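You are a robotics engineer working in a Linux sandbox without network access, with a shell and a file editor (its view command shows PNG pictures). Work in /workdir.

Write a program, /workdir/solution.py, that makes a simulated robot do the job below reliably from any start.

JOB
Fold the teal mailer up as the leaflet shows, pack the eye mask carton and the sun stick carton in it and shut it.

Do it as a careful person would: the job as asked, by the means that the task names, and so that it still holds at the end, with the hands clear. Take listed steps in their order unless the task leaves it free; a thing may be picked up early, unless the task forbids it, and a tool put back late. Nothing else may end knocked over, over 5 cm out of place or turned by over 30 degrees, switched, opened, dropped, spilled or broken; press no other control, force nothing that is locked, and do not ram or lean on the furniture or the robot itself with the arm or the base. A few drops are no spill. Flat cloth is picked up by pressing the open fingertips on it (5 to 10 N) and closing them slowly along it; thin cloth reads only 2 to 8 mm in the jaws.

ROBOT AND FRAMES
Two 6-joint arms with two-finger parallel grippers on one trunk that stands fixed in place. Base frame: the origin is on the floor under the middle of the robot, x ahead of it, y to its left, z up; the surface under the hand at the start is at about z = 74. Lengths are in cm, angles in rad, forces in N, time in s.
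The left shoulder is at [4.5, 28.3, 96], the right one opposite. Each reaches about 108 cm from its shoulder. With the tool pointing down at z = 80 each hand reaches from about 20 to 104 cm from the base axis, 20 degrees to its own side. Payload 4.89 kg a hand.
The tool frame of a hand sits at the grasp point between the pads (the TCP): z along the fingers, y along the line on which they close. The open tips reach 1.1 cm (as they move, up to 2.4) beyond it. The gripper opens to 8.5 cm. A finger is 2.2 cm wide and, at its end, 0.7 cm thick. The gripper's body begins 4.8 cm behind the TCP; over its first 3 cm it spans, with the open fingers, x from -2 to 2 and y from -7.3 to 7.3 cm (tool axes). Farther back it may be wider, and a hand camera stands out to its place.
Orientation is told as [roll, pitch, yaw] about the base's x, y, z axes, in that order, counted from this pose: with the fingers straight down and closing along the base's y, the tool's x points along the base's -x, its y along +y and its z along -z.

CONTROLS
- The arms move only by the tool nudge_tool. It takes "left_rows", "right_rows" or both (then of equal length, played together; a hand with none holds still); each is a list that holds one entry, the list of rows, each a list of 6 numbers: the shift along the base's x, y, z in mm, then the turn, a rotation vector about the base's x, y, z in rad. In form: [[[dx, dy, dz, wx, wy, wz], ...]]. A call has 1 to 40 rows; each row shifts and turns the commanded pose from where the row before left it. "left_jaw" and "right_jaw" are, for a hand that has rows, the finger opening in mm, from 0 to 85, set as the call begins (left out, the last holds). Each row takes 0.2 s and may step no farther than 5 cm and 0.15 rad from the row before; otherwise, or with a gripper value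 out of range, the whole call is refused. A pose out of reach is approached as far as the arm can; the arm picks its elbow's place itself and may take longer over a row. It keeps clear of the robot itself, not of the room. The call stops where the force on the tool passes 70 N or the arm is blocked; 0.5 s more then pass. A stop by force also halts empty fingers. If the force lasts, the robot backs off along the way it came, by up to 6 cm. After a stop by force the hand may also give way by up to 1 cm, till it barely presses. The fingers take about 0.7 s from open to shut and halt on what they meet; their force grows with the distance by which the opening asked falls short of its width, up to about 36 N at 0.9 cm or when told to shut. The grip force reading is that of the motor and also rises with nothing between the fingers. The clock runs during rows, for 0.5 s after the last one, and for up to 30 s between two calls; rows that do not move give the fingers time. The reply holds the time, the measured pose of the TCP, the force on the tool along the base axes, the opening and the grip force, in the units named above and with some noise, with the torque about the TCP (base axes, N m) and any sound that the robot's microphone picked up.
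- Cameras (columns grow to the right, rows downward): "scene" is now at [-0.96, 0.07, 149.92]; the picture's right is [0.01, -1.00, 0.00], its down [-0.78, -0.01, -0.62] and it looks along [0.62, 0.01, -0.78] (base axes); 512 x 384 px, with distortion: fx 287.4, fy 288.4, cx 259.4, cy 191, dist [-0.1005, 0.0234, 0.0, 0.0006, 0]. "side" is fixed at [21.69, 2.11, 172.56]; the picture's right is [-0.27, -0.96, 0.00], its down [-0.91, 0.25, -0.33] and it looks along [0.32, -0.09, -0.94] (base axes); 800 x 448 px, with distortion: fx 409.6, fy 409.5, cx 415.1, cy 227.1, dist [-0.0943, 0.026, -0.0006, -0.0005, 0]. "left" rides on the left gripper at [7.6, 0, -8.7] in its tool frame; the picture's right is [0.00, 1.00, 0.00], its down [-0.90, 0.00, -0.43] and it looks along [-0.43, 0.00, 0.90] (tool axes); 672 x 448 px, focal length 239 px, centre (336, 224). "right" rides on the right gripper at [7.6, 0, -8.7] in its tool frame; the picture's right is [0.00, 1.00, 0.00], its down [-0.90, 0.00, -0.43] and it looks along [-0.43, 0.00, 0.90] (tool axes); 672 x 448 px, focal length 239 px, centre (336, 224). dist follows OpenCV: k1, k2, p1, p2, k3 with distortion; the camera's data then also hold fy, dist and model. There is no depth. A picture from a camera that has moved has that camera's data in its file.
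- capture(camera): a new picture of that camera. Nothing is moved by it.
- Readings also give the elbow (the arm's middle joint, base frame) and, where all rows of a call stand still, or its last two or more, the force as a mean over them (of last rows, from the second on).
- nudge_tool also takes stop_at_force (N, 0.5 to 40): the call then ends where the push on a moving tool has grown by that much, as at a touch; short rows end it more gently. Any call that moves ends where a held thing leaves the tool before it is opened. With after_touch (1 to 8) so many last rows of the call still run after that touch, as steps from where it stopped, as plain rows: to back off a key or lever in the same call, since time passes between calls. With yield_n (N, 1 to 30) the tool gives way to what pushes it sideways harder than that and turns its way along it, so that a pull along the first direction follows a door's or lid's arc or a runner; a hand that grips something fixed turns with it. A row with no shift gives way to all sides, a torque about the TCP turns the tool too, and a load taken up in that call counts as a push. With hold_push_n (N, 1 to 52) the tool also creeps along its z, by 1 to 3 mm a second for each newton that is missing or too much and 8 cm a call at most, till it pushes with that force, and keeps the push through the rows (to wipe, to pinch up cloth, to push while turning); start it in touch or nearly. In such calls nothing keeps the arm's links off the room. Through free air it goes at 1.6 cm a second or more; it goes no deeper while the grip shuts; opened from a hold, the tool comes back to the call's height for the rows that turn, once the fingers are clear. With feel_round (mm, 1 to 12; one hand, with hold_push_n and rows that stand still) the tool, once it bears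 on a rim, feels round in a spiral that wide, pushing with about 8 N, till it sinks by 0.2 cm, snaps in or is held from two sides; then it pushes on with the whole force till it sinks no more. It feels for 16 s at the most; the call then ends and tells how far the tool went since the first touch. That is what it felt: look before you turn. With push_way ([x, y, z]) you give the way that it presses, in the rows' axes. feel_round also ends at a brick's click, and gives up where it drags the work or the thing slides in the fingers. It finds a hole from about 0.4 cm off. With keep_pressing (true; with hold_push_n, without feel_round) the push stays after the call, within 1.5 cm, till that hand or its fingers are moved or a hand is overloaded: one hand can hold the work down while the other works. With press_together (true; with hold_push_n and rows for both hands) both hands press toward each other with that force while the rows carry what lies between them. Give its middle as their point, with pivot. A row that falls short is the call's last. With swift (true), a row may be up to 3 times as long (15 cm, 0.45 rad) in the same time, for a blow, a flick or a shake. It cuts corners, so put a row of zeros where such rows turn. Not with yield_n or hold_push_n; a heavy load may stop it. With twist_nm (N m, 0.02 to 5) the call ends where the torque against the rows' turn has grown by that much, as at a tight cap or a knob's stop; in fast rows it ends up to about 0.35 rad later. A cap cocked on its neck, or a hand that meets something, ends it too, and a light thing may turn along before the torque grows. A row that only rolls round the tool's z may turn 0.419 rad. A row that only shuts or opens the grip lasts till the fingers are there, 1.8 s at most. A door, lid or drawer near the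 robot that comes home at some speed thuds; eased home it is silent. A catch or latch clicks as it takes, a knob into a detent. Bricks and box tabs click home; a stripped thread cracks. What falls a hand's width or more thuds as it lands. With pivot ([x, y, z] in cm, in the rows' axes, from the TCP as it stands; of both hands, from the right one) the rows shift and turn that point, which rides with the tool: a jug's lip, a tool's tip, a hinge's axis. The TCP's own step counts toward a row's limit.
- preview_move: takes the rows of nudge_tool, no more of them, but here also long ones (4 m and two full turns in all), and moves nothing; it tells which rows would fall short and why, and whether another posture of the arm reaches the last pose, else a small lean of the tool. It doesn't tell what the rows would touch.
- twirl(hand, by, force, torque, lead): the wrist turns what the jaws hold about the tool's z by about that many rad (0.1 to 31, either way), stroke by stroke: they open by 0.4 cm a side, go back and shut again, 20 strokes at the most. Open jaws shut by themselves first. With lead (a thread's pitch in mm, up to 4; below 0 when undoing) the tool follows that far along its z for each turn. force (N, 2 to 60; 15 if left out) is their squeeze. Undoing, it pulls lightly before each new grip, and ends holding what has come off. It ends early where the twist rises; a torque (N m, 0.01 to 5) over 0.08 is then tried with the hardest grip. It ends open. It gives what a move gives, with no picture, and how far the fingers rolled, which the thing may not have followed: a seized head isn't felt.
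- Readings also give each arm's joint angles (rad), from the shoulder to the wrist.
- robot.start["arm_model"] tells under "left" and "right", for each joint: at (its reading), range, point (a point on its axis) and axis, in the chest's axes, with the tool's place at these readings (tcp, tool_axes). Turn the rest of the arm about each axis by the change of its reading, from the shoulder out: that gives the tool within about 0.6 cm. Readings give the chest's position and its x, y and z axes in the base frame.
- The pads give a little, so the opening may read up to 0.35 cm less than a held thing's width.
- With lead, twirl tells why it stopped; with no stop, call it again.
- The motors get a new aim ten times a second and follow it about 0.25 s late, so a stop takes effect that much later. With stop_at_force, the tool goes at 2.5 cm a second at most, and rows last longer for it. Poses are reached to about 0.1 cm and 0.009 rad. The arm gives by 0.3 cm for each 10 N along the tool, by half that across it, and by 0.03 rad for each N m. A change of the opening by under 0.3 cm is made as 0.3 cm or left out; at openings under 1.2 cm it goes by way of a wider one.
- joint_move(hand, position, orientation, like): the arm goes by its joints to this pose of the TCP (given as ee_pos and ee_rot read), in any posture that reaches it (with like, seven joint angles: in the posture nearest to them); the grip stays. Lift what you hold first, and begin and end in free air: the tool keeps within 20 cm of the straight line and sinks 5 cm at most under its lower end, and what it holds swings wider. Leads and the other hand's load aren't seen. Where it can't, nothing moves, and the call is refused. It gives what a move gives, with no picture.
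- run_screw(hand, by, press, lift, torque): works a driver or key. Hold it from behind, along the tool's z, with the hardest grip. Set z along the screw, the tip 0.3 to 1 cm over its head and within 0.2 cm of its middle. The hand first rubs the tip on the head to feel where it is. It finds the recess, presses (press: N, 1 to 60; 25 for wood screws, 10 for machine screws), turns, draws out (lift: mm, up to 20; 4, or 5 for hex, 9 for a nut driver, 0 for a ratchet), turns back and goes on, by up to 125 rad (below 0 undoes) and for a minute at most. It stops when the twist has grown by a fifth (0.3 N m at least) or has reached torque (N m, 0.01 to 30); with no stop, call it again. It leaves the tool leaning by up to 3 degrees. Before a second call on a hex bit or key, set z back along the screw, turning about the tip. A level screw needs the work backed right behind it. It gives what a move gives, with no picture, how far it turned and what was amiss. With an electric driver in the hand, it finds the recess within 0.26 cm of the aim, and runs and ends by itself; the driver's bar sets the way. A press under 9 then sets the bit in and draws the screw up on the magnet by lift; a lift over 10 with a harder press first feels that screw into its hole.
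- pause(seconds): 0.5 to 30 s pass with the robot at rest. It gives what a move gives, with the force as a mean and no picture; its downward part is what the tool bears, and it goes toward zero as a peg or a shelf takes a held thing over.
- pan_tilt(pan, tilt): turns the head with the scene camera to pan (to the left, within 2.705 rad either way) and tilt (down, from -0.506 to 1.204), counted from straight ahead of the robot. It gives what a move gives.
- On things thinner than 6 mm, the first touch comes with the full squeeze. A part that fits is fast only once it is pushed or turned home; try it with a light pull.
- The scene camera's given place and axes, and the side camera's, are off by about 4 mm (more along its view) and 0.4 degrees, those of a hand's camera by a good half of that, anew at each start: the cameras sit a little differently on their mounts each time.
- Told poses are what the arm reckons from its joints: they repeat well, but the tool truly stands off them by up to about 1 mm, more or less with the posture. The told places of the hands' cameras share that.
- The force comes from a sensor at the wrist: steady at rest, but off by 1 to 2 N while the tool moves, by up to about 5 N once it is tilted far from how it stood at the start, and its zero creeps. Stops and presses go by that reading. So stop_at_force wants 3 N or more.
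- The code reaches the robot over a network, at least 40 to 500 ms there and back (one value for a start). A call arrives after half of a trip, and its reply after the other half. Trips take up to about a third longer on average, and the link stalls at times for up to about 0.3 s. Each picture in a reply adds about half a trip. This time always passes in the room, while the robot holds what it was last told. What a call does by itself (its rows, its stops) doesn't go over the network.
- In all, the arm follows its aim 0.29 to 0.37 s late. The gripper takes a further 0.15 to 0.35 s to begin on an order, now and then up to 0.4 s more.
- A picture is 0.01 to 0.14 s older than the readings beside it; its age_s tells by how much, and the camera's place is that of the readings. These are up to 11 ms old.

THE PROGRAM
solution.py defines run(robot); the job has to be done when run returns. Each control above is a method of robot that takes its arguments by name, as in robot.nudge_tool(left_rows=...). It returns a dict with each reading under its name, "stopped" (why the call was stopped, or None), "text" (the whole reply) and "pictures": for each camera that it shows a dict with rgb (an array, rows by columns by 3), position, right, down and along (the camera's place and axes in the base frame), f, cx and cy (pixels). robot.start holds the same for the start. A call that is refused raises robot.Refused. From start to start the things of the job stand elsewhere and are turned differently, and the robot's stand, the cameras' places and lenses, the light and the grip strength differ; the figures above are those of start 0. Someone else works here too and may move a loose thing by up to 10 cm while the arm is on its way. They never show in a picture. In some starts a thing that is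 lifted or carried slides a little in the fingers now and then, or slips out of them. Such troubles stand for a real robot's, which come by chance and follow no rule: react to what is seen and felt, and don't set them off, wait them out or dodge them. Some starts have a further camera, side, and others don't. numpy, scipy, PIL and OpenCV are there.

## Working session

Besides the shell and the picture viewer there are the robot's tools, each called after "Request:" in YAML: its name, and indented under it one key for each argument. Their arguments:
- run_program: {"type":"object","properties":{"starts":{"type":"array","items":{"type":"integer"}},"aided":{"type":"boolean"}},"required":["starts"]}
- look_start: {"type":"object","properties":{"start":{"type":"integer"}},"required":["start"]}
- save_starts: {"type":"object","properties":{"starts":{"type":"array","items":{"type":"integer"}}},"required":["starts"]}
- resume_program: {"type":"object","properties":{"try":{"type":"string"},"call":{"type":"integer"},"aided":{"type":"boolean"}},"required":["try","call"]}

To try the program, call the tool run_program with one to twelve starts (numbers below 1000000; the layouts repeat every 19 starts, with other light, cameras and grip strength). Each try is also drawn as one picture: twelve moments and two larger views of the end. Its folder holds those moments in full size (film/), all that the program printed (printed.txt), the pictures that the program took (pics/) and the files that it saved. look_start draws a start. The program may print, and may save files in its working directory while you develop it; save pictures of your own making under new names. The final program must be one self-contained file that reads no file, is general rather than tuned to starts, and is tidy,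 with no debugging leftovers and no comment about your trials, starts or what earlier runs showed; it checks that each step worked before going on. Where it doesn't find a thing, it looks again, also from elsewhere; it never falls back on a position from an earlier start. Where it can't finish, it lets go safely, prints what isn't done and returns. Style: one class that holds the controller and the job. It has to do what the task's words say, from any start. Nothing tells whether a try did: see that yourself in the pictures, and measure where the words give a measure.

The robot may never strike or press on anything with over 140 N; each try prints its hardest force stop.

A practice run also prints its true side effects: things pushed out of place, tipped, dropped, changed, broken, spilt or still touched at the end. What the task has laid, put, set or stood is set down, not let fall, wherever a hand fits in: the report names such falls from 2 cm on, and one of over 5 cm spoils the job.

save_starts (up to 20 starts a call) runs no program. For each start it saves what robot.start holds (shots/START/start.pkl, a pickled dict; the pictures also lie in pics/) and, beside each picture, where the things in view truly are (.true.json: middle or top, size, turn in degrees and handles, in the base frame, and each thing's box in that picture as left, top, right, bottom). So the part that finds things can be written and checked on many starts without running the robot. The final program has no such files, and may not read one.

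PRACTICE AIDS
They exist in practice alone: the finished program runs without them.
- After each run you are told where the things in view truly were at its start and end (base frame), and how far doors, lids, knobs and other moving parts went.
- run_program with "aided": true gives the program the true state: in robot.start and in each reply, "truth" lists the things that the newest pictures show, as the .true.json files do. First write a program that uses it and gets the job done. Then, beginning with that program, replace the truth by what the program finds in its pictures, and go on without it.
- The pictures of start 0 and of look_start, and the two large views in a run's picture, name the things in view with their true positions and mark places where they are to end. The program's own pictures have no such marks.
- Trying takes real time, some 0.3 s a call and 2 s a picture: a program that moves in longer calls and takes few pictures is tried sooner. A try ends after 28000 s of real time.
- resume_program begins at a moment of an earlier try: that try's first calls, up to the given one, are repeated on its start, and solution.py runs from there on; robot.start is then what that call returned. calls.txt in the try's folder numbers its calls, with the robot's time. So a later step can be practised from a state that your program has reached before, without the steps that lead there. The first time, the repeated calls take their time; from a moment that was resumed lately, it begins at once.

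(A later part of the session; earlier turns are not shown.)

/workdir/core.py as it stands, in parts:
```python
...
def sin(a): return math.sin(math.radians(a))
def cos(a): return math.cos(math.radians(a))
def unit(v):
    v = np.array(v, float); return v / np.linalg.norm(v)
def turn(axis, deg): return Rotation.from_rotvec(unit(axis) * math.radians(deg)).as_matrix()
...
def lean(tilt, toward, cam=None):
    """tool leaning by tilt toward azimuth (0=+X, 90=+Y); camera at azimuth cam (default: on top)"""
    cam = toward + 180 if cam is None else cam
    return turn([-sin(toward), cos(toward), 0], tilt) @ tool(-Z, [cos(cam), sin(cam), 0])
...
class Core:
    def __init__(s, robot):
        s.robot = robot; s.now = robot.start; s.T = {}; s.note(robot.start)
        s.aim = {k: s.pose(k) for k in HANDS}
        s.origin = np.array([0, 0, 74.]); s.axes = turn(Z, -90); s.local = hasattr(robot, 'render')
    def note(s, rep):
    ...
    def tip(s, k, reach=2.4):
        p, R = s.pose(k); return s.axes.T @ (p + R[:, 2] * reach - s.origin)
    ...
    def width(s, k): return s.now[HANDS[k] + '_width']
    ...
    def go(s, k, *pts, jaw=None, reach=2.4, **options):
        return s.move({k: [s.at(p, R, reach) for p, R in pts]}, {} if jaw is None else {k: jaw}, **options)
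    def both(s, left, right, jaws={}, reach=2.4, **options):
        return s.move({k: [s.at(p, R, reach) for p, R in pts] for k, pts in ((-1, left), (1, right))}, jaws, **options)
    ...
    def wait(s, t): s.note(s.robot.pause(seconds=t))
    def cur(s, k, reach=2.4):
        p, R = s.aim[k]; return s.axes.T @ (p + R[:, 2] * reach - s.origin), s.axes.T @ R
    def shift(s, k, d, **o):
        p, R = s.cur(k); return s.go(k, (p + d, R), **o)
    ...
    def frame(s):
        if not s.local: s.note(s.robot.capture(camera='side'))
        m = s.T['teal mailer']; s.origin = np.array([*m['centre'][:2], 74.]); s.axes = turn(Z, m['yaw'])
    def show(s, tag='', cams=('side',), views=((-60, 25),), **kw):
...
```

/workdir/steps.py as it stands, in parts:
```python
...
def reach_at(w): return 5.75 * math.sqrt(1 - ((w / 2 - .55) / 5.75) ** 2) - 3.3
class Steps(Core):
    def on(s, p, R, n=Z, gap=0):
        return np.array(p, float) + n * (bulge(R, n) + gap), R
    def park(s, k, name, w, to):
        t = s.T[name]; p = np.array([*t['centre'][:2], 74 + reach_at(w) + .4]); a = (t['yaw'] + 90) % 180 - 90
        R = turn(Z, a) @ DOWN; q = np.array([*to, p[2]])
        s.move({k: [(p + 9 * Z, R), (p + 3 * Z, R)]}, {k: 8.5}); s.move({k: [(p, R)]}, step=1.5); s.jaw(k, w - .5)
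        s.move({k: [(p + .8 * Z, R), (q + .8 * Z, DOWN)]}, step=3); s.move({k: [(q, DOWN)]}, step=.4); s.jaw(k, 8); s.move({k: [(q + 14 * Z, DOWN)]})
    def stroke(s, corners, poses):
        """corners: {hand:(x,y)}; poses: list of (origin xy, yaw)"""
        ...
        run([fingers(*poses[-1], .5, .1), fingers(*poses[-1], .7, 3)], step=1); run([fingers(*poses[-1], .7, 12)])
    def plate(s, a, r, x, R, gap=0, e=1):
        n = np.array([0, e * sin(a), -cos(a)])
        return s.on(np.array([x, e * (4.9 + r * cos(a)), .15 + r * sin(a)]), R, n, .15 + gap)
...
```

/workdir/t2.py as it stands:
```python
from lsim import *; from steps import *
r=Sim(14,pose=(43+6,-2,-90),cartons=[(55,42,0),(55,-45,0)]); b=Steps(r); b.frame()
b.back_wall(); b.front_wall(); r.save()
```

View /workdir/v/l.png

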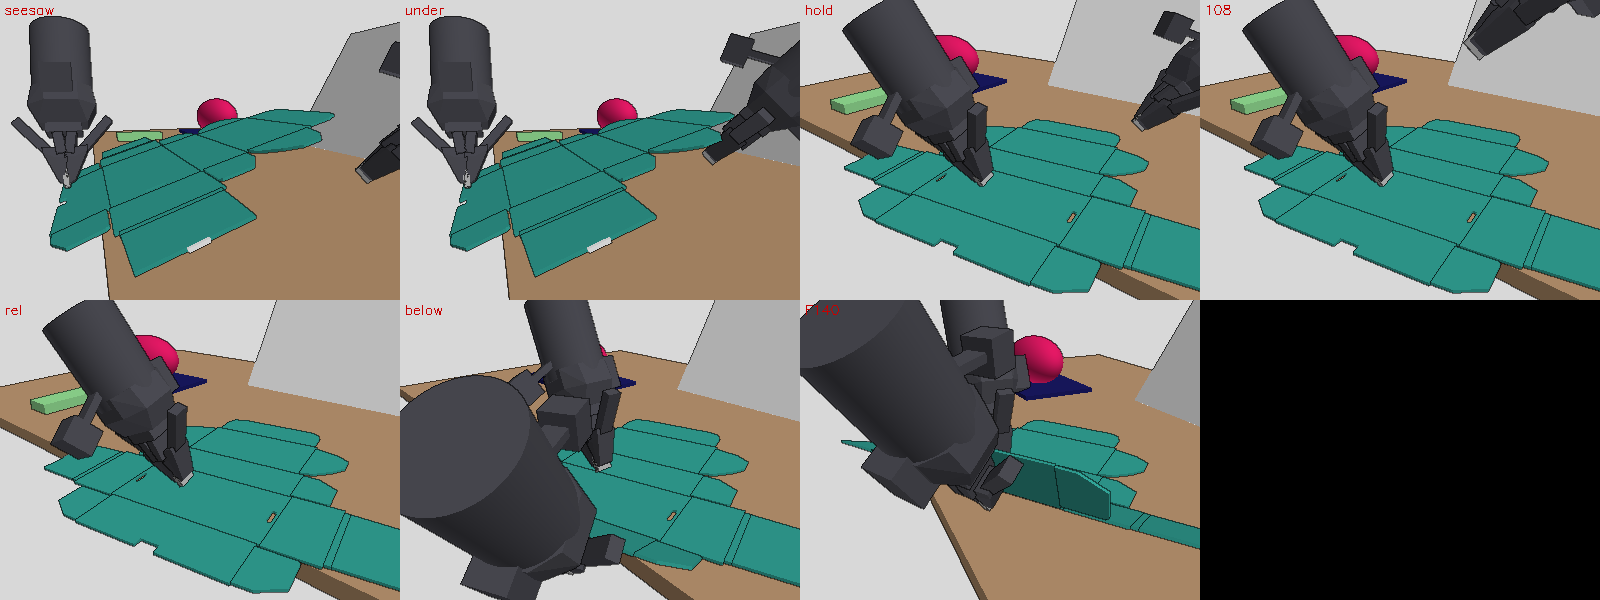

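```bash
cd /workdir; python - <<'E'
s=open('steps.py').read()
i=s.index('    def plate(')
s=s[:i]+'''    def plate(s, a, r, x, R, gap=0, e=1, length=None):
        d = np.array([0, e * cos(a), sin(a)]); n = np.array([0, e * sin(a), -cos(a)]); h = np.array([x, e * 4.9, .15])
        if length and R[:, 2] @ n > 0:
            m = unit(n - R[:, 2] * (R[:, 2] @ n))
            return s.on(h + d * length + R[:, 2] * (length - r), R, m, gap + .1)
        return s.on(h + d * r, R, n, .15 + gap)
    def back_wall(s):
        H = lean(20, 180, 0); R = lean(40, 0, 270); r = reach_at(6.7)
        def rock(a, z): return (-2, -6, .3 + .38 + z), turn(X, a) @ H
        def opened(p, Q): return np.array(p) + Q[:, 2] * (2.4 - r), Q
        s.both([((-8, -6, 12), H), opened(*rock(0, 1.2))], [((14, 22.3, 12), lean(10, 0, 270)), ((12, 22.3, 3), R)], {-1: 6.7, 1: 0})
        s.both([opened(*rock(0, .15)), opened(*rock(15, .2))], [((12, 22.3, 1.5), R)], step=.7, swing=.05); s.show('seesaw', views=((-20, 10),), at=(0, 8, 4), span=55)
        s.go(1, ((3.6, 22, 1.5), R), ((3.6, 22, 3), R), step=2); s.show('under', views=((-20, 10),), at=(0, 8, 4), span=55)
        s.go(-1, opened(*rock(13, .0)), opened(*rock(0, -.2)), opened(*rock(-4, -.9)), step=.5, swing=.05); s.show('hold')
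        s.go(1, *[s.plate(a, 17.3, 4.6, R) for a in range(20, 101, 10)], step=3); s.show('100')
        s.go(1, *[s.plate(a, 17.3, 4.6, R) for a in (80, 65, 50)], s.plate(35, 17.3, 4.6, R), s.plate(35, 17.3, 16, R), step=3); s.show('rel')
    def front_wall(s):
        H = lean(25, 170, 260); R = lean(22, 270, 0)
        s.shift(-1, 3 * Z)
        s.both([s.on((-5, -2.5, 3), H), s.on((-5, 2.2, 2), H)], [((26, 12, 20), lean(10, 0, 270)), ((10, -13.5, 8), R)], {-1: 0})
        s.both([s.on((-5, 2.2, -.7), H)] * 2, [((4, -13.5, -1.5), R), s.plate(0, 4.2, 4, R, .3, -1, 5.92)], step=1.5); s.show('below')
        s.go(1, *[s.plate(a, 4.2, 4, R, 0, -1, 5.92) for a in range(10, 141, 10)], step=1.5); s.show('F140')
        s.R = R
'''
open('steps.py','w').write(s)
E
python t2.py
```

```text
## seesaw t6 (48.9 -2.0 75.1) -90.0/8 F=-3 | F~l.apad:1.6 | 
## under t8 (49.0 -0.7 75.3) -82.1/10 F=-2 | F~l.apad:1.6 r.aknuck~tuck:0.6 lid~r.aknuck:1.0 | 
## hold t10 (49.0 -0.5 74.2) -81.1/0 lid=6 B=9 | F~l.apad:1.4 r.aknuck~tuck:0.3 base~l.bpad:26.3 lid~r.aknuck:0.6 lid~r.apad:1.4 | 
## 100 t13 (49.0 -0.5 74.2) -81.1/0  | base~l.bpad:26.3 lid~r.apad:1.3 | 
## rel t16 (49.0 -0.5 74.2) -81.1/0  | base~l.bpad:26.2 | 
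## below t25 (49.0 -0.5 74.2) -81.1/0  | base~l.bpad:8.8 base~l.apad:7.7 | 
## F140 t28 (49.0 -0.5 74.2) -81.1/0  | base~l.apad:7.1 base~l.bpad:3.9 | 
```

View /workdir/v/l.png

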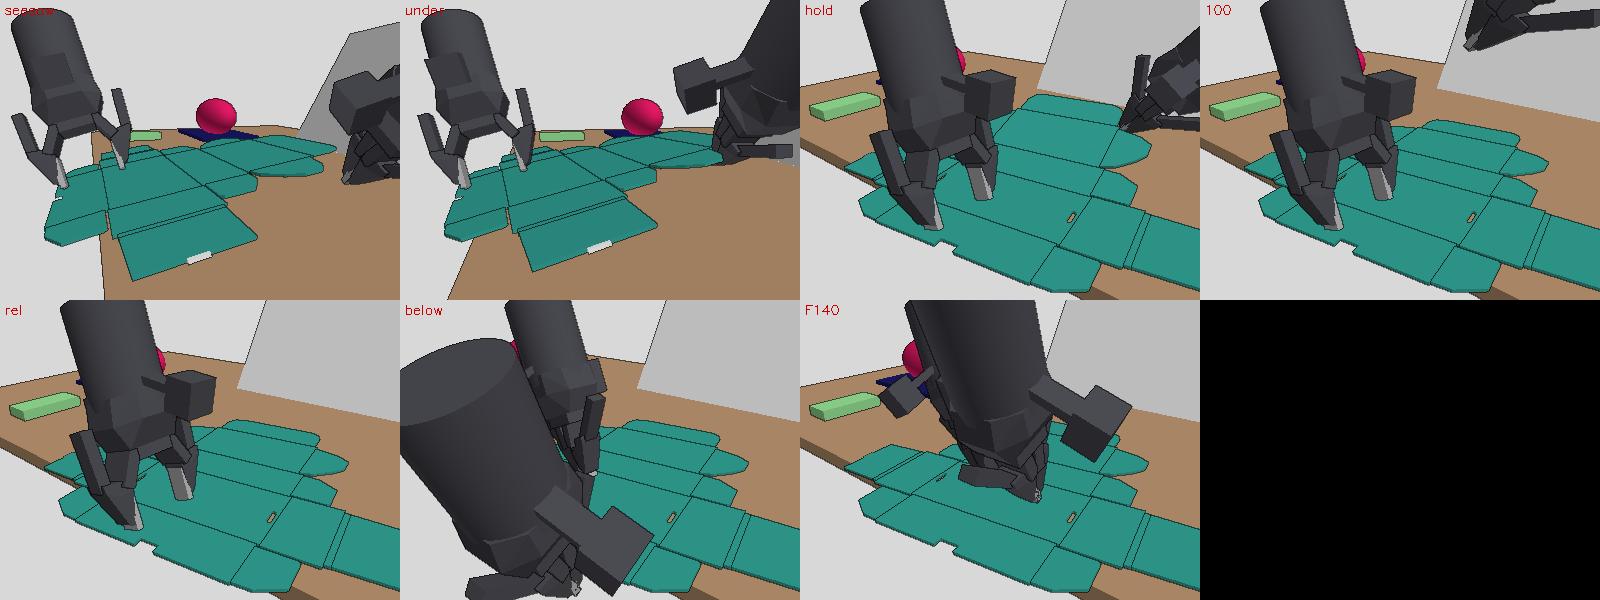

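```bash
cd /workdir; python - <<'E'
s=open('steps.py').read()
i=s.index('    def back_wall('); j=s.index('    def front_wall(')
s=s[:i]+'''    def back_wall(s):
        H = lean(20, 180, 0); R = lean(48, 10, 280); r = reach_at(6.7)
        def rock(a, z): return (-2, -6, .3 + .38 + z), turn(X, a) @ H
        def opened(p, Q): return np.array(p) + Q[:, 2] * (2.4 - r), Q
        s.both([((-8, -6, 12), H), opened(*rock(0, 1.2))], [((14, 22.3, 12), lean(10, 0, 270)), ((12, 22.5, 3.5), R)], {-1: 6.7, 1: 0})
        s.both([opened(*rock(0, .15)), opened(*rock(24, .1))], [((11, 22.3, 2.5), R)], step=.7, swing=.05); s.show('seesaw', views=((-20, 10),), at=(0, 8, 4), span=55)
        s.go(1, ((5.2, 21, 2.5), R), ((5.2, 21, 4), R), step=2); s.show('under', views=((-20, 10),), at=(0, 8, 4), span=55)
        s.go(-1, opened(*rock(13, .0)), opened(*rock(0, -.2)), opened(*rock(-4, -.9)), step=.5, swing=.05); s.show('hold')
        s.go(1, *[s.plate(a, 17.3, 5, R) for a in range(30, 101, 10)], step=3); s.show('100')
        s.go(1, *[s.plate(a, 17.3, 5, R) for a in (80, 65, 50)], s.plate(35, 17.3, 5, R), s.plate(35, 17.3, 16, R), step=3); s.show('rel')
'''+s[j:]
open('steps.py','w').write(s)
E
python t2.py
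```

```text
## seesaw t7 (48.6 -2.0 76.2) -90.0/19 F=-3 | F~l.apad:1.6 | 
## under t8 (48.6 -1.7 76.3) -88.4/20 F=-2 | F~l.apad:1.7 r.acoupler~tuck:0.4 | 
## hold t11 (48.7 -1.2 74.2) -84.7/0 lid=7 B=13 | F~l.apad:1.1 r.acoupler~tuck:0.4 r.aknuck~tuck:1.2 lid~r.aknuck:1.9 base~l.bpad:26.3 lid~r.apad:1.5 | 
## 100 t14 (48.8 -1.1 74.2) -84.2/0 B=3 | base~l.bpad:26.8 lid~r.apad:2.6 r.apad~tuck:3.2 | 
## rel t17 (48.8 -1.1 74.2) -84.2/0 B=3 | base~l.bpad:26.2 | 
## below t26 (48.8 -1.1 74.2) -84.2/0 B=3 | base~l.bpad:8.8 base~l.apad:7.7 F~r.bknuck:4.2 | 
## F140 t29 (49.0 -1.2 74.2) -82.7/0 B=3 | base~l.apad:8.4 base~l.bpad:4.4 F~r.bknuck:6.3 F~r.bpad:8.2 F~r.apad:1.2 | 
```

View /workdir/v/l.png

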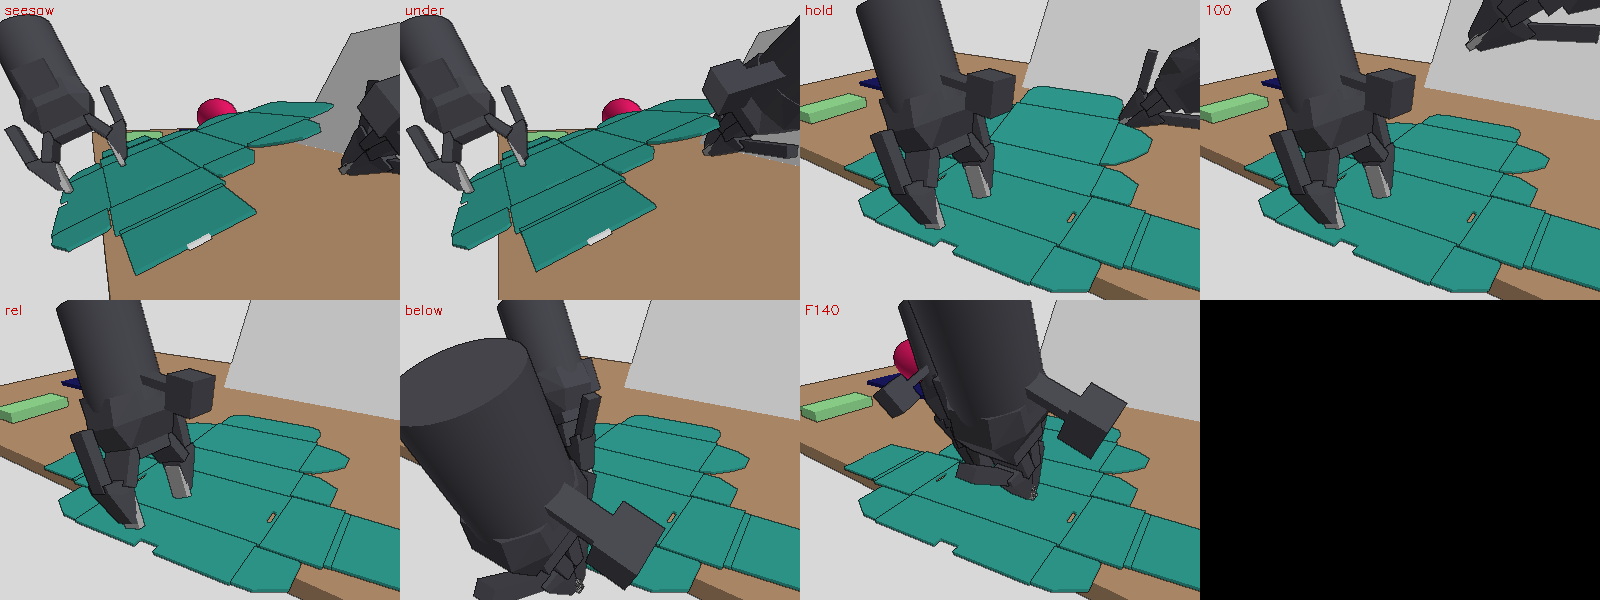

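```bash
cd /workdir; python - <<'E'
s=open('steps.py').read()
i=s.index('    def plate(')
s=s[:i]+'''    def lever(s, edge, n, R, depth, gap=0):
        """fingers against the face with outer normal n of a flap, reaching depth past its edge point"""
        z = R[:, 2]; along = z @ n
        if along > 0: return s.on(edge + z * depth, R, unit(n - z * along), .15 + gap)
        return s.on(edge + unit(z - n * along) * depth, R, n, .15 + gap)
    def plate(s, a, x, r, R, depth, gap=0, e=1):
        return s.lever(np.array([x, e * (4.9 + r * cos(a)), .15 + r * sin(a)]), np.array([0, e * sin(a), -cos(a)]), R, depth, gap)
    def back_wall(s):
        H = lean(20, 180, 0); R = lean(50, 25); r = reach_at(6.7)
        def rock(a, z): return (-2, -6, .3 + .38 + z), turn(X, a) @ H
        def opened(p, Q): return np.array(p) + Q[:, 2] * (2.4 - r), Q
        p = s.plate(24, 7.7, 18.3, R, 3.2)[0]; p[1] += .3; print(p)
        s.both([((-8, -6, 12), H), opened(*rock(0, 1.2))], [((14, 22.3, 12), lean(10, 0, 230)), (p + [6, 2.5, 0], R)], {-1: 6.7, 1: 0})
        s.both([opened(*rock(0, .15)), opened(*rock(24, .1))], [(p + [5, 2, -2], R)], step=.7, swing=.05); s.show('seesaw', views=((-20, 10),), at=(0, 8, 4), span=55)
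        s.go(1, (p - 2 * Z, R), (p, R), step=2); s.show('under', views=((-20, 10),), at=(0, 8, 4), span=55)
        s.go(-1, opened(*rock(13, .0)), opened(*rock(0, -.2)), opened(*rock(-4, -.9)), step=.5, swing=.05); s.show('hold', views=((20, 10),), at=(0, 8, 4), span=55)
        s.go(1, *[s.plate(a, 7.7, 18, R, 3.2) for a in range(30, 101, 10)], step=3); s.show('100')
        s.go(1, *[s.plate(a, 7.7, 18, R, 3.2) for a in (80, 65, 50, 35)], s.plate(35, 17, 20, R, 3.2), step=3); s.show('rel')
    def front_wall(s):
        H = lean(25, 170, 260); R = lean(28, 270, 270)
        s.shift(-1, 3 * Z)
        s.both([s.on((-5, -2.5, 3), H), s.on((-5, 2.2, 2), H)], [((26, 12, 20), lean(10, 0, 270)), ((10, -13.5, 8), R)], {-1: 0})
        s.both([s.on((-5, 2.2, -.7), H)] * 2, [((4, -13.5, -1.5), R), s.plate(0, 4, 5.92, R, 1.7, .3, -1)], step=1.5); s.show('below')
        s.go(1, *[s.plate(a, 4, 5.92, R, np.interp(a, [90, 140], [1.7, 1.3]), 0, -1) for a in range(10, 141, 10)], step=1.5); s.show('F140')
        s.R = R
'''
open('steps.py','w').write(s)
E
python t2.py
```

```text
[ 5.99 21.78  4.53]
## seesaw t7 (48.6 -2.0 76.2) -90.0/19 F=-3 | F~l.apad:1.6 | 
## under t9 (48.6 -2.0 76.2) -90.0/19 F=-3 | F~l.apad:1.4 | 
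## hold t11 (48.8 -1.5 74.2) -86.3/0 lid=8 B=14 | F~l.apad:1.4 r.bknuck~tuck:0.1 r.aknuck~tuck:0.5 base~l.bpad:26.2 r.apad~tuck:0.6 r.bpad~tuck:1.6 | 
## 100 t14 (48.8 -1.5 74.2) -86.3/0 tuck=2 lid=8 B=95 | base~l.bpad:26.2 r.bpad~tuck:1.9 r.bknuck~tuck:3.4 | 
## rel t17 (48.8 -1.5 74.2) -86.3/0 B=43 | base~l.bpad:26.2 r.bknuck~tuck:1.0 | 
## below t25 (48.8 -1.5 74.2) -86.3/0 B=43 | base~l.bpad:8.8 base~l.apad:7.7 | 
## F140 t28 (49.1 -1.6 74.2) -84.6/0 F=135 B=43 | base~l.apad:8.5 base~l.bpad:4.6 F~r.apad:4.7 F~r.bpad:1.4 F~r.aknuck:4.2 | 
```

View /workdir/v/l.png

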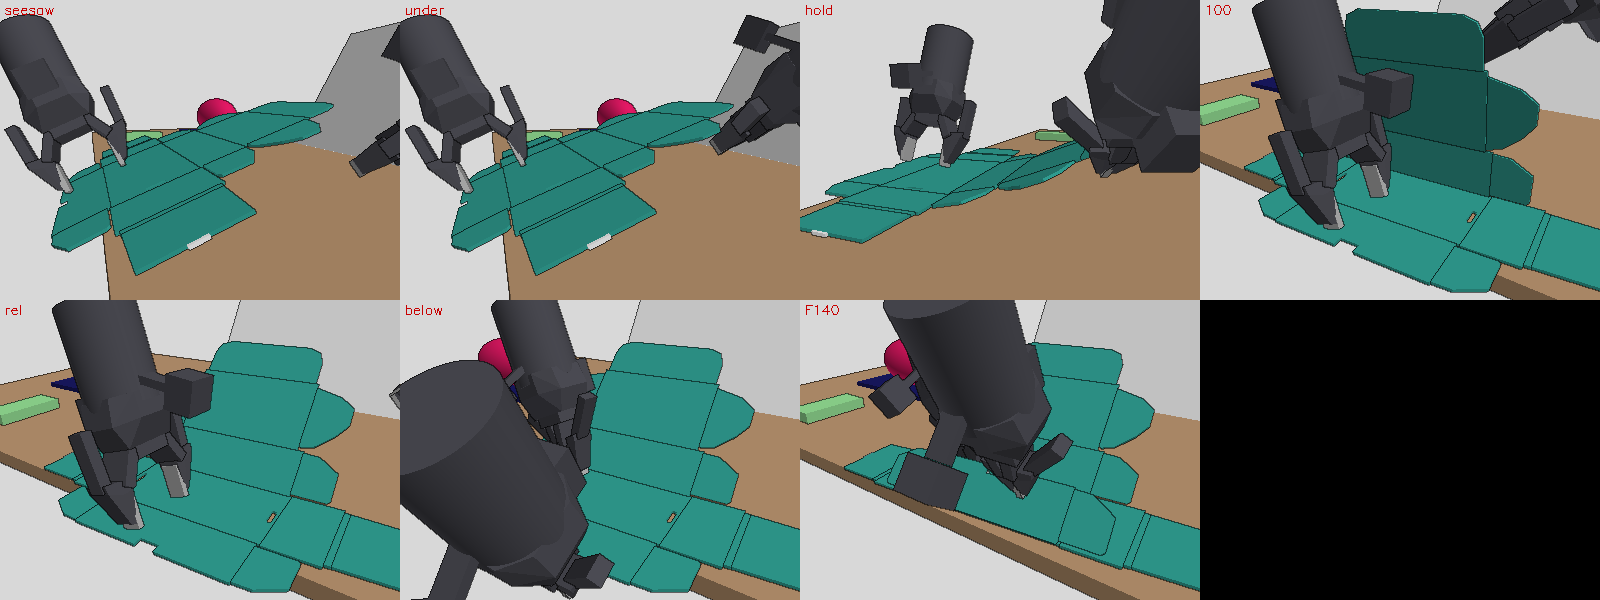

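```bash
cd /workdir; cat > solution.py <<'E'
import sys; sys.path.insert(0,'/workdir')
from steps import *
def run(robot):
    s=Steps(robot); s.frame(); m=s.T['teal mailer']
    s.park(1,'sun stick carton',3,(55,-45))
    o=np.array(m['centre'][:2]); s.stroke({1:(13.5,5.05),-1:(-13.5,-5.05)},[(o,m['yaw']),(o+[0,-2.8],-90),((49,-2),-90)])
    s.show('caged')
    s.back_wall(); s.frame(); s.front_wall()
    R=s.R
    def F(a,gap=0): return s.plate(a,4,5.92,R,1.3,gap,-1)
    for gap,t in ((0,0),(-.5,0),(-.5,10),(-.5,30),(-.5,60),(-1.2,5)):
        s.go(1,F(110),F(140,gap),step=1.5)
        while t>0: s.wait(min(t,30)); t-=30
        s.show('press %s'%gap)
        s.go(1,F(110),F(80),F(60),step=1.5); s.show('rest')
    s.wait(20); s.show('later')
E
```

```text
(no output)
```

Request:
run_program:
  starts: [14]
  aided: true

```text
start 14: the program crashed; ended at 21 s after 9 calls; force stops 0; side effects: none; picture: runs/016_start14/film.png
truly, at the start (base frame, cm): teal mailer middle [59.4, 0.8, 74.1], turned -94.0 degrees; eye mask carton middle [55.9, 38.1, 74.9], turned 100.0 degrees; teal mailer inside top [59.8, 0.7, 74.3], turned -94.0 degrees; sun stick carton middle [51.2, -26.7, 74.9], turned -87.0 degrees; pink rugby ball middle [77.5, 42.0, 79.6], turned 93.0 degrees; teal mailer right inner wall middle [57.9, -18.0, 74.1], turned to -0.0 degrees (shut 90.0, open 0.0); teal mailer right wall top middle [58.2, -14.8, 74.1], turned to -0.0 degrees (shut 90.0, open 0.0); teal mailer right outer wall middle [58.4, -11.5, 74.1], turned to -0.0 degrees (shut 90.0, open 0.0); teal mailer right back ear middle [66.2, -10.9, 74.1], turned to 0.0 degrees (shut 90.0, open 0.0); teal mailer left inner wall middle [60.8, 19.5, 74.1], turned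 to -0.0 degrees (shut 90.0, open 0.0); teal mailer right front ear middle [50.8, -9.7, 74.1], turned to -0.0 degrees (shut 90.0, open 0.0); teal mailer right lid wing middle [74.1, -10.7, 74.1], turned to 0.0 degrees (shut 90.0, open 0.0); teal mailer left wall top middle [60.5, 16.3, 74.1], turned to -0.0 degrees (shut 90.0, open 0.0); teal mailer left back ear middle [67.9, 11.3, 74.1], turned to 0.0 degrees (shut 90.0, open 0.0); teal mailer left outer wall middle [60.3, 13.0, 74.1], turned to -0.0 degrees (shut 90.0, open 0.0); teal mailer left lid wing middle [75.6, 9.9, 74.1], turned to 0.0 degrees (shut 90.0, open 0.0)
truly, at the end (base frame, cm): teal mailer middle [59.4, 0.8, 74.1], turned -94.0 degrees; eye mask carton middle [55.9, 38.1, 74.9], turned 100.0 degrees; teal mailer inside top [59.8, 0.7, 74.3], turned -94.0 degrees; sun stick carton middle [55.0, -45.0, 74.9], turned 0.0 degrees; teal mailer right back ear middle [66.2, -10.9, 74.1], turned to 0.0 degrees (shut 90.0, open 0.0); teal mailer left front ear middle [52.5, 12.4, 74.1], turned to -0.0 degrees (shut 90.0, open 0.0); teal mailer right wall top middle [58.2, -14.8, 74.1], turned to -0.0 degrees (shut 90.0, open 0.0); teal mailer left wall top middle [60.5, 16.3, 74.1], turned to -0.0 degrees (shut 90.0, open 0.0); teal mailer right outer wall middle [58.4, -11.5, 74.1], turned to -0.0 degrees (shut 90.0, open 0.0); teal mailer left outer wall middle [60.3, 13.0, 74.1], turned to -0.0 degrees (shut 90.0, open 0.0); teal mailer right inner wall middle [57.9, -18.0, 74.1], turned to -0.0 degrees (shut 90.0, open 0.0); teal mailer left inner wall middle [60.8, 19.5, 74.1], turned to -0.0 degrees (shut 90.0, open 0.0); teal mailer right lid wing middle [74.1, -10.7, 74.1], turned to 0.0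 degrees (shut 90.0, open 0.0); teal mailer back wall middle [67.2, 0.2, 74.1], turned to -0.0 degrees (shut 90.0, open 0.0); teal mailer front wall middle [51.6, 1.4, 74.1], turned to 0.0 degrees (shut 90.0, open 0.0); teal mailer right front ear middle [50.8, -9.7, 74.1], turned to -0.0 degrees (shut 90.0, open 0.0)
truly, parts that move: teal mailer right inner wall turns from 90 (shut) to 0 (open) degrees: -0 at the start, -0 to -0 on the way, -0 at the end; teal mailer right wall top turns from 90 (shut) to 0 (open) degrees: -0 at the start, -0 to -0 on the way, -0 at the end; teal mailer right outer wall turns from 90 (shut) to 0 (open) degrees: -0 at the start, -0 to -0 on the way, -0 at the end; teal mailer right back ear turns from 90 (shut) to 0 (open) degrees: 0 at the start, 0 to 0 on the way, 0 at the end; teal mailer left inner wall turns from 90 (shut) to 0 (open) degrees: -0 at the start, -0 to -0 on the way, -0 at the end; teal mailer right front ear turns from 90 (shut) to 0 (open) degrees: -0 at the start, -0 to -0 on the way, -0 at the end; teal mailer right lid wing turns from 90 (shut) to 0 (open) degrees: 0 at the start, 0 to 0 on the way, 0 at the end; teal mailer left wall top turns from 90 (shut) to 0 (open) degrees: -0 at the start, -0 to -0 on the way, -0 at the end
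Traceback (most recent call last):
  File "solution.py", line 6, in run
    o=np.array(m['centre'][:2]); s.stroke({1:(13.5,5.05),-1:(-13.5,-5.05)},[(o,m['yaw']),(o+[0,-2.8],-90),((49,-2),-90)])
                                 ~~~~~~~~^^^^^^^^^^^^^^^^^^^^^^^^^^^^^^^^^^^^^^^^^^^^^^^^^^^^^^^^^^^^^^^^^^^^^^^^^^^^^^^^
  File "/workdir/steps.py", line 22, in stroke
    run([fingers(*poses[0], 1.2, .03)], step=.8); s.show('down')
                                                  ~~~~~~^^^^^^^^
  File "/workdir/core.py", line 78, in show
    s.robot.report(tag)
    ~~~~~~~~~~~~~~^^^^^
TypeError: Robot.__getattr__.<locals>.call() takes 0 positional arguments but 1 was given
```

```bash
cd /workdir; sed -i "s/hasattr(robot, 'render')/type(robot).__name__ == 'Sim'/" core.py
```

```text
(no output)
```

Request:
run_program:
  starts: [14]
  aided: true

```text
start 14: the program ran to its end; ended at 228 s after 66 calls; force stops 0; side effects: gift is still touched; picture: runs/017_start14/film.png
truly, at the start (base frame, cm): teal mailer middle [59.4, 0.8, 74.1], turned -94.0 degrees; eye mask carton middle [55.9, 38.1, 74.9], turned 100.0 degrees; teal mailer inside top [59.8, 0.7, 74.3], turned -94.0 degrees; sun stick carton middle [51.2, -26.7, 74.9], turned -87.0 degrees; pink rugby ball middle [77.5, 42.0, 79.6], turned 93.0 degrees; teal mailer right inner wall middle [57.9, -18.0, 74.1], turned to -0.0 degrees (shut 90.0, open 0.0); teal mailer right wall top middle [58.2, -14.8, 74.1], turned to -0.0 degrees (shut 90.0, open 0.0); teal mailer right outer wall middle [58.4, -11.5, 74.1], turned to -0.0 degrees (shut 90.0, open 0.0); teal mailer right back ear middle [66.2, -10.9, 74.1], turned to 0.0 degrees (shut 90.0, open 0.0); teal mailer left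 inner wall middle [60.8, 19.5, 74.1], turned to -0.0 degrees (shut 90.0, open 0.0); teal mailer right front ear middle [50.8, -9.7, 74.1], turned to -0.0 degrees (shut 90.0, open 0.0); teal mailer right lid wing middle [74.1, -10.7, 74.1], turned to 0.0 degrees (shut 90.0, open 0.0); teal mailer left wall top middle [60.5, 16.3, 74.1], turned to -0.0 degrees (shut 90.0, open 0.0); teal mailer left back ear middle [67.9, 11.3, 74.1], turned to 0.0 degrees (shut 90.0, open 0.0); teal mailer left outer wall middle [60.3, 13.0, 74.1], turned to -0.0 degrees (shut 90.0, open 0.0); teal mailer left lid wing middle [75.6, 9.9, 74.1], turned to 0.0 degrees (shut 90.0, open 0.0)
truly, at the end (base frame, cm): teal mailer middle [48.7, -0.9, 74.1], turned -80.0 degrees; eye mask carton middle [55.9, 38.1, 74.9], turned 100.0 degrees; teal mailer inside top [49.1, -0.8, 74.3], turned -80.0 degrees; sun stick carton middle [55.1, -45.0, 74.9], turned 0.0 degrees; teal mailer front wall middle [43.5, -1.8, 77.1], turned to 83.3 degrees (shut 90.0, open 0.0); teal mailer left outer wall middle [46.6, 11.2, 74.1], turned to 0.0 degrees (shut 90.0, open 0.0); teal mailer left back ear middle [54.4, 11.4, 74.2], turned to 0.1 degrees (shut 90.0, open 0.0); teal mailer back wall middle [56.5, 0.4, 74.2], turned to 0.1 degrees (shut 90.0, open 0.0); teal mailer left front ear middle [41.7, 9.2, 76.9], turned to -0.6 degrees (shut 90.0, open 0.0); teal mailer left wall top middle [46.1, 14.5, 74.2], turned to -0.0 degrees (shut 90.0, open 0.0); teal mailer right front ear middle [45.4, -12.7, 76.9], turned to -0.6 degrees (shut 90.0, open 0.0); teal mailer left inner wall middle [45.5, 17.6, 74.2], turned to -0.0 degrees (shut 90.0, open 0.0); teal mailer left lid wing middle [62.3, 11.9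, 74.2], turned to 0.0 degrees (shut 90.0, open 0.0); teal mailer lid middle [64.0, 1.7, 74.2], turned to -0.1 degrees (shut 90.0, open 0.0); teal mailer right outer wall middle [50.8, -13.0, 74.2], turned to 0.4 degrees (shut 90.0, open 0.0); teal mailer right wall top middle [51.4, -16.2, 74.2], turned to -0.0 degrees (shut 90.0, open 0.0)
truly, parts that move: teal mailer right inner wall turns from 90 (shut) to 0 (open) degrees: -0 at the start, -0 to -0 on the way, 0 at the end; teal mailer right wall top turns from 90 (shut) to 0 (open) degrees: -0 at the start, -0 to 0.1 on the way, -0 at the end; teal mailer right outer wall turns from 90 (shut) to 0 (open) degrees: -0 at the start, -0 to 0.5 on the way, 0.4 at the end; teal mailer right back ear turns from 90 (shut) to 0 (open) degrees: 0 at the start, 0 to 0.4 on the way, 0.4 at the end; teal mailer left inner wall turns from 90 (shut) to 0 (open) degrees: -0 at the start, -0 to -0 on the way, -0 at the end; teal mailer right front ear turns from 90 (shut) to 0 (open) degrees: -0 at the start, -11.2 to 0.1 on the way, -0.6 at the end; teal mailer right lid wing turns from 90 (shut) to 0 (open) degrees: 0 at the start, 0 to 0 on the way, 0 at the end; teal mailer left wall top turns from 90 (shut) to 0 (open) degrees: -0 at the start, -0 to -0 on the way, -0 at the end
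## down t22 [59.4, 0.8, 74.1] -94.0 0  | F [-1.  0.  1.] [-0.  0.  1.]
## moved t27 [49.9, -1.8, 74.2] -94.0 0  | F [-0.  2.  6.] [0. 2. 3.]
## caged t30 [49.6, -1.6, 74.2] -93.0 0  | F [-1. -1.  1.] [ 0. -1. -0.]
[ 5.99 21.78  4.53]
## seesaw t39 [49.2, -1.6, 76.3] -93.0 18 F=-2 | F [2. 1. 3.] [ 2. -0.  1.]
## under t41 [49.2, -1.6, 76.3] -93.0 18 F=-2 | F [2. 2. 3.] [ 1. -1.  0.]
## hold t44 [48.1, -0.7, 74.1] -87.0 0  | F [ 1.  7. 16.] [ 1. -0.  0.]
## 100 t48 [47.9, -0.7, 74.2] -87.0 0  | F [ 1.  6. 14.] [2. 0. 0.]
## rel t52 [47.8, -0.7, 74.2] -87.0 0  | F [ 1.  6. 13.] [ 1. -0.  0.]
STOP stopped in row 1 (left hand): the held thing left the tool; the commanded pose is now the measured one []
## below t62 [47.6, -0.6, 74.1] -87.0 0  | F [-2. -3. 20.] [-1.  1.  2.]
## F140 t66 [48.2, -0.8, 74.1] -84.0 0 F=135 | F [ 2.  5. 18.] [-2. -4.  3.]
## press 0 t68 [48.2, -0.8, 74.1] -84.0 0 F=135 | F [ 2.  5. 18.] [-2. -4.  3.]
## rest t71 [48.2, -0.8, 74.1] -84.0 0 F=74 | F [ 2.  5. 18.] [-2.  1.  2.]
## press -0.5 t73 [48.3, -0.8, 74.1] -83.0 0 F=138 RFe=-6 LFe=-6 | F [ 0.  5. 18.] [-1. -6.  4.]
## rest t77 [48.3, -0.8, 74.1] -83.0 0 F=77 | F [ 1.  4. 18.] [-1.  1.  2.]
## press -0.5 t90 [48.4, -0.8, 74.1] -83.0 0 F=137 RFe=-5 LFe=-5 | F [ 1.  5. 18.] [-1. -4.  4.]
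## rest t93 [48.4, -0.8, 74.1] -83.0 0 F=81 | F [ 1.  4. 18.] [-1.  1.  2.]
## press -0.5 t126 [48.5, -0.9, 74.1] -82.0 0 F=136 RFe=-4 LFe=-4 | F [ 1.  5. 18.] [-2. -4.  4.]
## rest t129 [48.5, -0.9, 74.1] -82.0 0 F=81 | F [ 1.  4. 18.] [-1.  1.  2.]
## press -0.5 t193 [48.6, -0.9, 74.1] -81.0 0 F=136 RFe=-3 LFe=-3 | F [ 1.  4. 18.] [-1. -3.  4.]
## rest t196 [48.6, -0.9, 74.1] -81.0 0 F=81 | F [ 1.  4. 18.] [-1.  1.  2.]
## press -1.2 t204 [48.7, -0.9, 74.1] -80.0 0 F=140 RFe=-11 LFe=-11 | F [ 1.  5. 17.] [-2. -5.  7.]
## rest t206 [48.7, -0.9, 74.1] -80.0 0 F=83 | F [ 1.  4. 18.] [-1. -0.  2.]
## later t228 [48.7, -0.9, 74.1] -80.0 0 F=83 | F [ 1.  4. 18.] [-1. -0.  2.]
```

View /workdir/runs/017_start14/film.png

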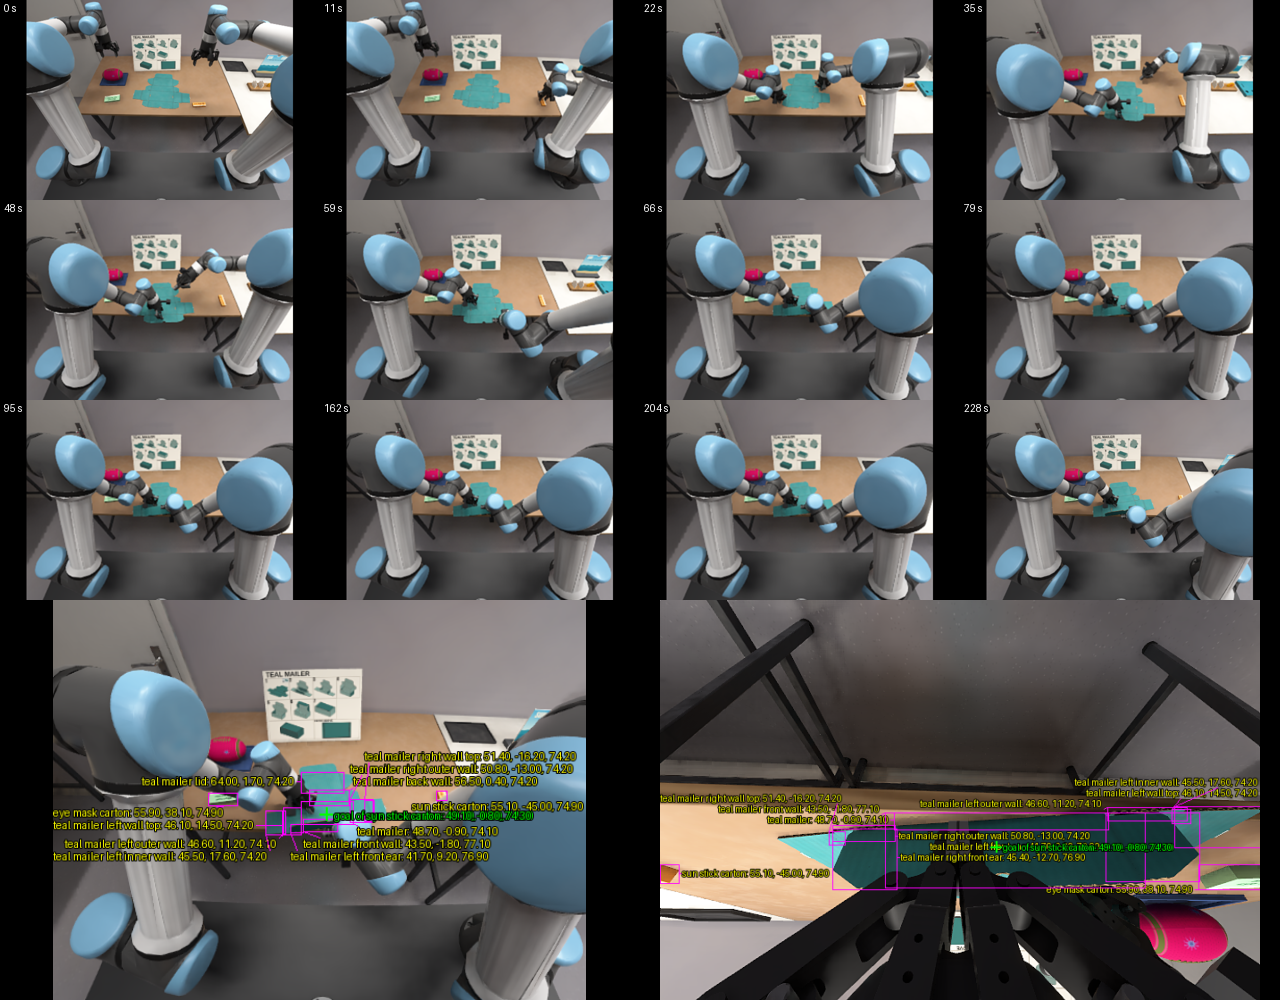

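```bash
cd /workdir; head -40 runs/017_start14/calls.txt | cut -c1-160; ls runs/017_start14/pics | head -30
```

```text
1 0.2 s capture
2 3.8 s nudge_tool
3 5.1 s nudge_tool
4 7.6 s nudge_tool
5 10.9 s nudge_tool
6 12.2 s nudge_tool
7 15.2 s nudge_tool
8 16.9 s nudge_tool
9 20.0 s nudge_tool
10 21.7 s nudge_tool
11 21.9 s capture
12 23.8 s nudge_tool
13 26.7 s nudge_tool
14 27.0 s capture
15 28.8 s nudge_tool
16 30.1 s nudge_tool
17 30.3 s capture
18 35.3 s nudge_tool
19 38.8 s nudge_tool
20 39.0 s capture
21 40.9 s nudge_tool
22 41.1 s capture
23 44.4 s nudge_tool
24 44.6 s capture
25 47.9 s nudge_tool
26 48.1 s capture
27 51.5 s nudge_tool
28 51.8 s capture
29 52.2 s capture
30 53.3 s nudge_tool
31 59.3 s nudge_tool
32 62.2 s nudge_tool
33 62.5 s capture
34 66.3 s nudge_tool
35 66.6 s capture
36 68.4 s nudge_tool
37 68.7 s capture
38 70.9 s nudge_tool
39 71.2 s capture
40 73.4 s nudge_tool
000_left.json
000_left.png
000_right.json
000_right.png
000_scene.json
000_scene.png
000_side.json
000_side.png
001_side.json
001_side.png
014_side.json
014_side.png
018_side.json
018_side.png
022_side.json
022_side.png
026_side.json
026_side.png
029_side.json
029_side.png
031_side.json
031_side.png
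034_side.json
034_side.png
036_side.json
036_side.png
037_side.json
037_side.png
043_side.json
043_side.png
```

```bash
cd /workdir
cat > solution.py <<'E'
import sys; sys.path.insert(0,'/workdir')
from steps import *
def run(robot):
    s=Steps(robot); s.origin=np.array([49,-2,74.])
    s.wait(1); print(s.tip(-1),s.tip(1),s.width(-1),s.width(1)); s.show('a',cams=('side','left','right'))
    for i in range(5):
        s.both([(s.cur(-1)[0]+[.12,0,0],s.cur(-1)[1])],[(s.cur(1)[0]-[.12,0,0],s.cur(1)[1])]); print(s.tip(-1),s.tip(1)); s.show('in')
E
```

```text
(no output)
```

Request:
resume_program:
  try: "017_start14"
  call: 13
  aided: true

```text
start 14: the program ran to its end; ended at 37 s after 14 calls; force stops 0; side effects: gift left front ear is still touched; gift right back ear is still touched; gift right side is still touched; picture: runs/018_start14/film.png
truly, at the start (base frame, cm): teal mailer middle [59.4, 0.8, 74.1], turned -94.0 degrees; eye mask carton middle [55.9, 38.1, 74.9], turned 100.0 degrees; teal mailer inside top [59.8, 0.7, 74.3], turned -94.0 degrees; sun stick carton middle [51.2, -26.7, 74.9], turned -87.0 degrees; pink rugby ball middle [77.5, 42.0, 79.6], turned 93.0 degrees; teal mailer right inner wall middle [57.9, -18.0, 74.1], turned to -0.0 degrees (shut 90.0, open 0.0); teal mailer right wall top middle [58.2, -14.8, 74.1], turned to -0.0 degrees (shut 90.0, open 0.0); teal mailer right outer wall middle [58.4, -11.5, 74.1], turned to -0.0 degrees (shut 90.0, open 0.0); teal mailer right back ear middle [66.2, -10.9, 74.1], turned to 0.0 degrees (shut 90.0, open 0.0); teal mailer left inner wall middle [60.8, 19.5, 74.1], turned to -0.0 degrees (shut 90.0, open 0.0); teal mailer right front ear middle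 [50.8, -9.7, 74.1], turned to -0.0 degrees (shut 90.0, open 0.0); teal mailer right lid wing middle [74.1, -10.7, 74.1], turned to 0.0 degrees (shut 90.0, open 0.0); teal mailer left wall top middle [60.5, 16.3, 74.1], turned to -0.0 degrees (shut 90.0, open 0.0); teal mailer left back ear middle [67.9, 11.3, 74.1], turned to 0.0 degrees (shut 90.0, open 0.0); teal mailer left outer wall middle [60.3, 13.0, 74.1], turned to -0.0 degrees (shut 90.0, open 0.0); teal mailer left lid wing middle [75.6, 9.9, 74.1], turned to 0.0 degrees (shut 90.0, open 0.0)
truly, at the end (base frame, cm): teal mailer middle [49.8, -1.7, 74.2], turned -93.0 degrees; eye mask carton middle [55.9, 38.1, 74.9], turned 100.0 degrees; teal mailer inside top [50.2, -1.7, 74.3], turned -93.0 degrees; sun stick carton middle [55.1, -45.0, 74.9], turned 0.0 degrees; teal mailer left front ear middle [42.7, 9.8, 74.1], turned to -0.1 degrees (shut 90.0, open 0.0); teal mailer right back ear middle [56.9, -13.2, 74.2], turned to 0.0 degrees (shut 90.0, open 0.0); teal mailer right wall top middle [49.0, -17.3, 74.2], turned to 0.0 degrees (shut 90.0, open 0.0); teal mailer right outer wall middle [49.2, -14.0, 74.2], turned to 0.0 degrees (shut 90.0, open 0.0); teal mailer right inner wall middle [48.8, -20.4, 74.2], turned to 0.0 degrees (shut 90.0, open 0.0); teal mailer left outer wall middle [50.5, 10.6, 74.2], turned to -0.0 degrees (shut 90.0, open 0.0); teal mailer left wall top middle [50.7, 13.9, 74.2], turned to 0.0 degrees (shut 90.0, open 0.0); teal mailer left inner wall middle [50.8, 17.1, 74.2], turned to 0.0 degrees (shut 90.0, open 0.0); teal mailer right lid wing middle [64.8, -12.9, 74.2], turned to 0.0 degrees (shut 90.0, open 0.0); teal mailer front wall middle [42.0, -1.3, 74.1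], turned to -0.4 degrees (shut 90.0, open 0.0); teal mailer back wall middle [57.7, -2.1, 74.2], turned to 0.0 degrees (shut 90.0, open 0.0); teal mailer right front ear middle [41.5, -12.4, 74.1], turned to 0.0 degrees (shut 90.0, open 0.0)
truly, parts that move: teal mailer right inner wall turns from 90 (shut) to 0 (open) degrees: -0 at the start, -0 to -0 on the way, 0 at the end; teal mailer right wall top turns from 90 (shut) to 0 (open) degrees: -0 at the start, -0 to 0.1 on the way, 0 at the end; teal mailer right outer wall turns from 90 (shut) to 0 (open) degrees: -0 at the start, -0 to -0 on the way, 0 at the end; teal mailer right back ear turns from 90 (shut) to 0 (open) degrees: 0 at the start, 0 to 0.1 on the way, 0 at the end; teal mailer left inner wall turns from 90 (shut) to 0 (open) degrees: -0 at the start, -0 to -0 on the way, 0 at the end; teal mailer right front ear turns from 90 (shut) to 0 (open) degrees: -0 at the start, -0 to -0 on the way, 0 at the end; teal mailer right lid wing turns from 90 (shut) to 0 (open) degrees: 0 at the start, 0 to 0 on the way, 0 at the end; teal mailer left wall top turns from 90 (shut) to 0 (open) degrees: -0 at the start, -0 to -0 on the way, 0 at the end
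[-14.26  -6.22   0.24] [14.33  6.18  0.02] 0.0 0.0
## a t28 [49.9, -1.8, 74.2] -94.0 0  | F [-0.  2.  7.] [0. 2. 3.]
[-14.2   -6.32   0.26] [14.32  6.18  0.02]
## in t31 [49.9, -1.8, 74.2] -93.0 0  | F [-2.  1.  5.] [3. 2. 4.]
[-14.05  -6.29   0.27] [14.29  6.17  0.02]
## in t32 [49.9, -1.8, 74.2] -93.0 0  | F [-3.  0.  6.] [5. 2. 3.]
[-14.02  -6.29   0.26] [14.22  6.18  0.01]
## in t34 [49.9, -1.8, 74.2] -93.0 0  | F [-4. -0.  8.] [7. 2. 4.]
[-13.86  -6.33   0.3 ] [14.08  6.17  0.02]
## in t35 [49.8, -1.7, 74.2] -93.0 0  | F [-4. -1.  8.] [8. 3. 4.]
[-13.72  -6.33   0.27] [14.05  6.18  0.02]
## in t37 [49.8, -1.7, 74.2] -93.0 0  | F [-4.  0.  8.] [8. 2. 4.]
```

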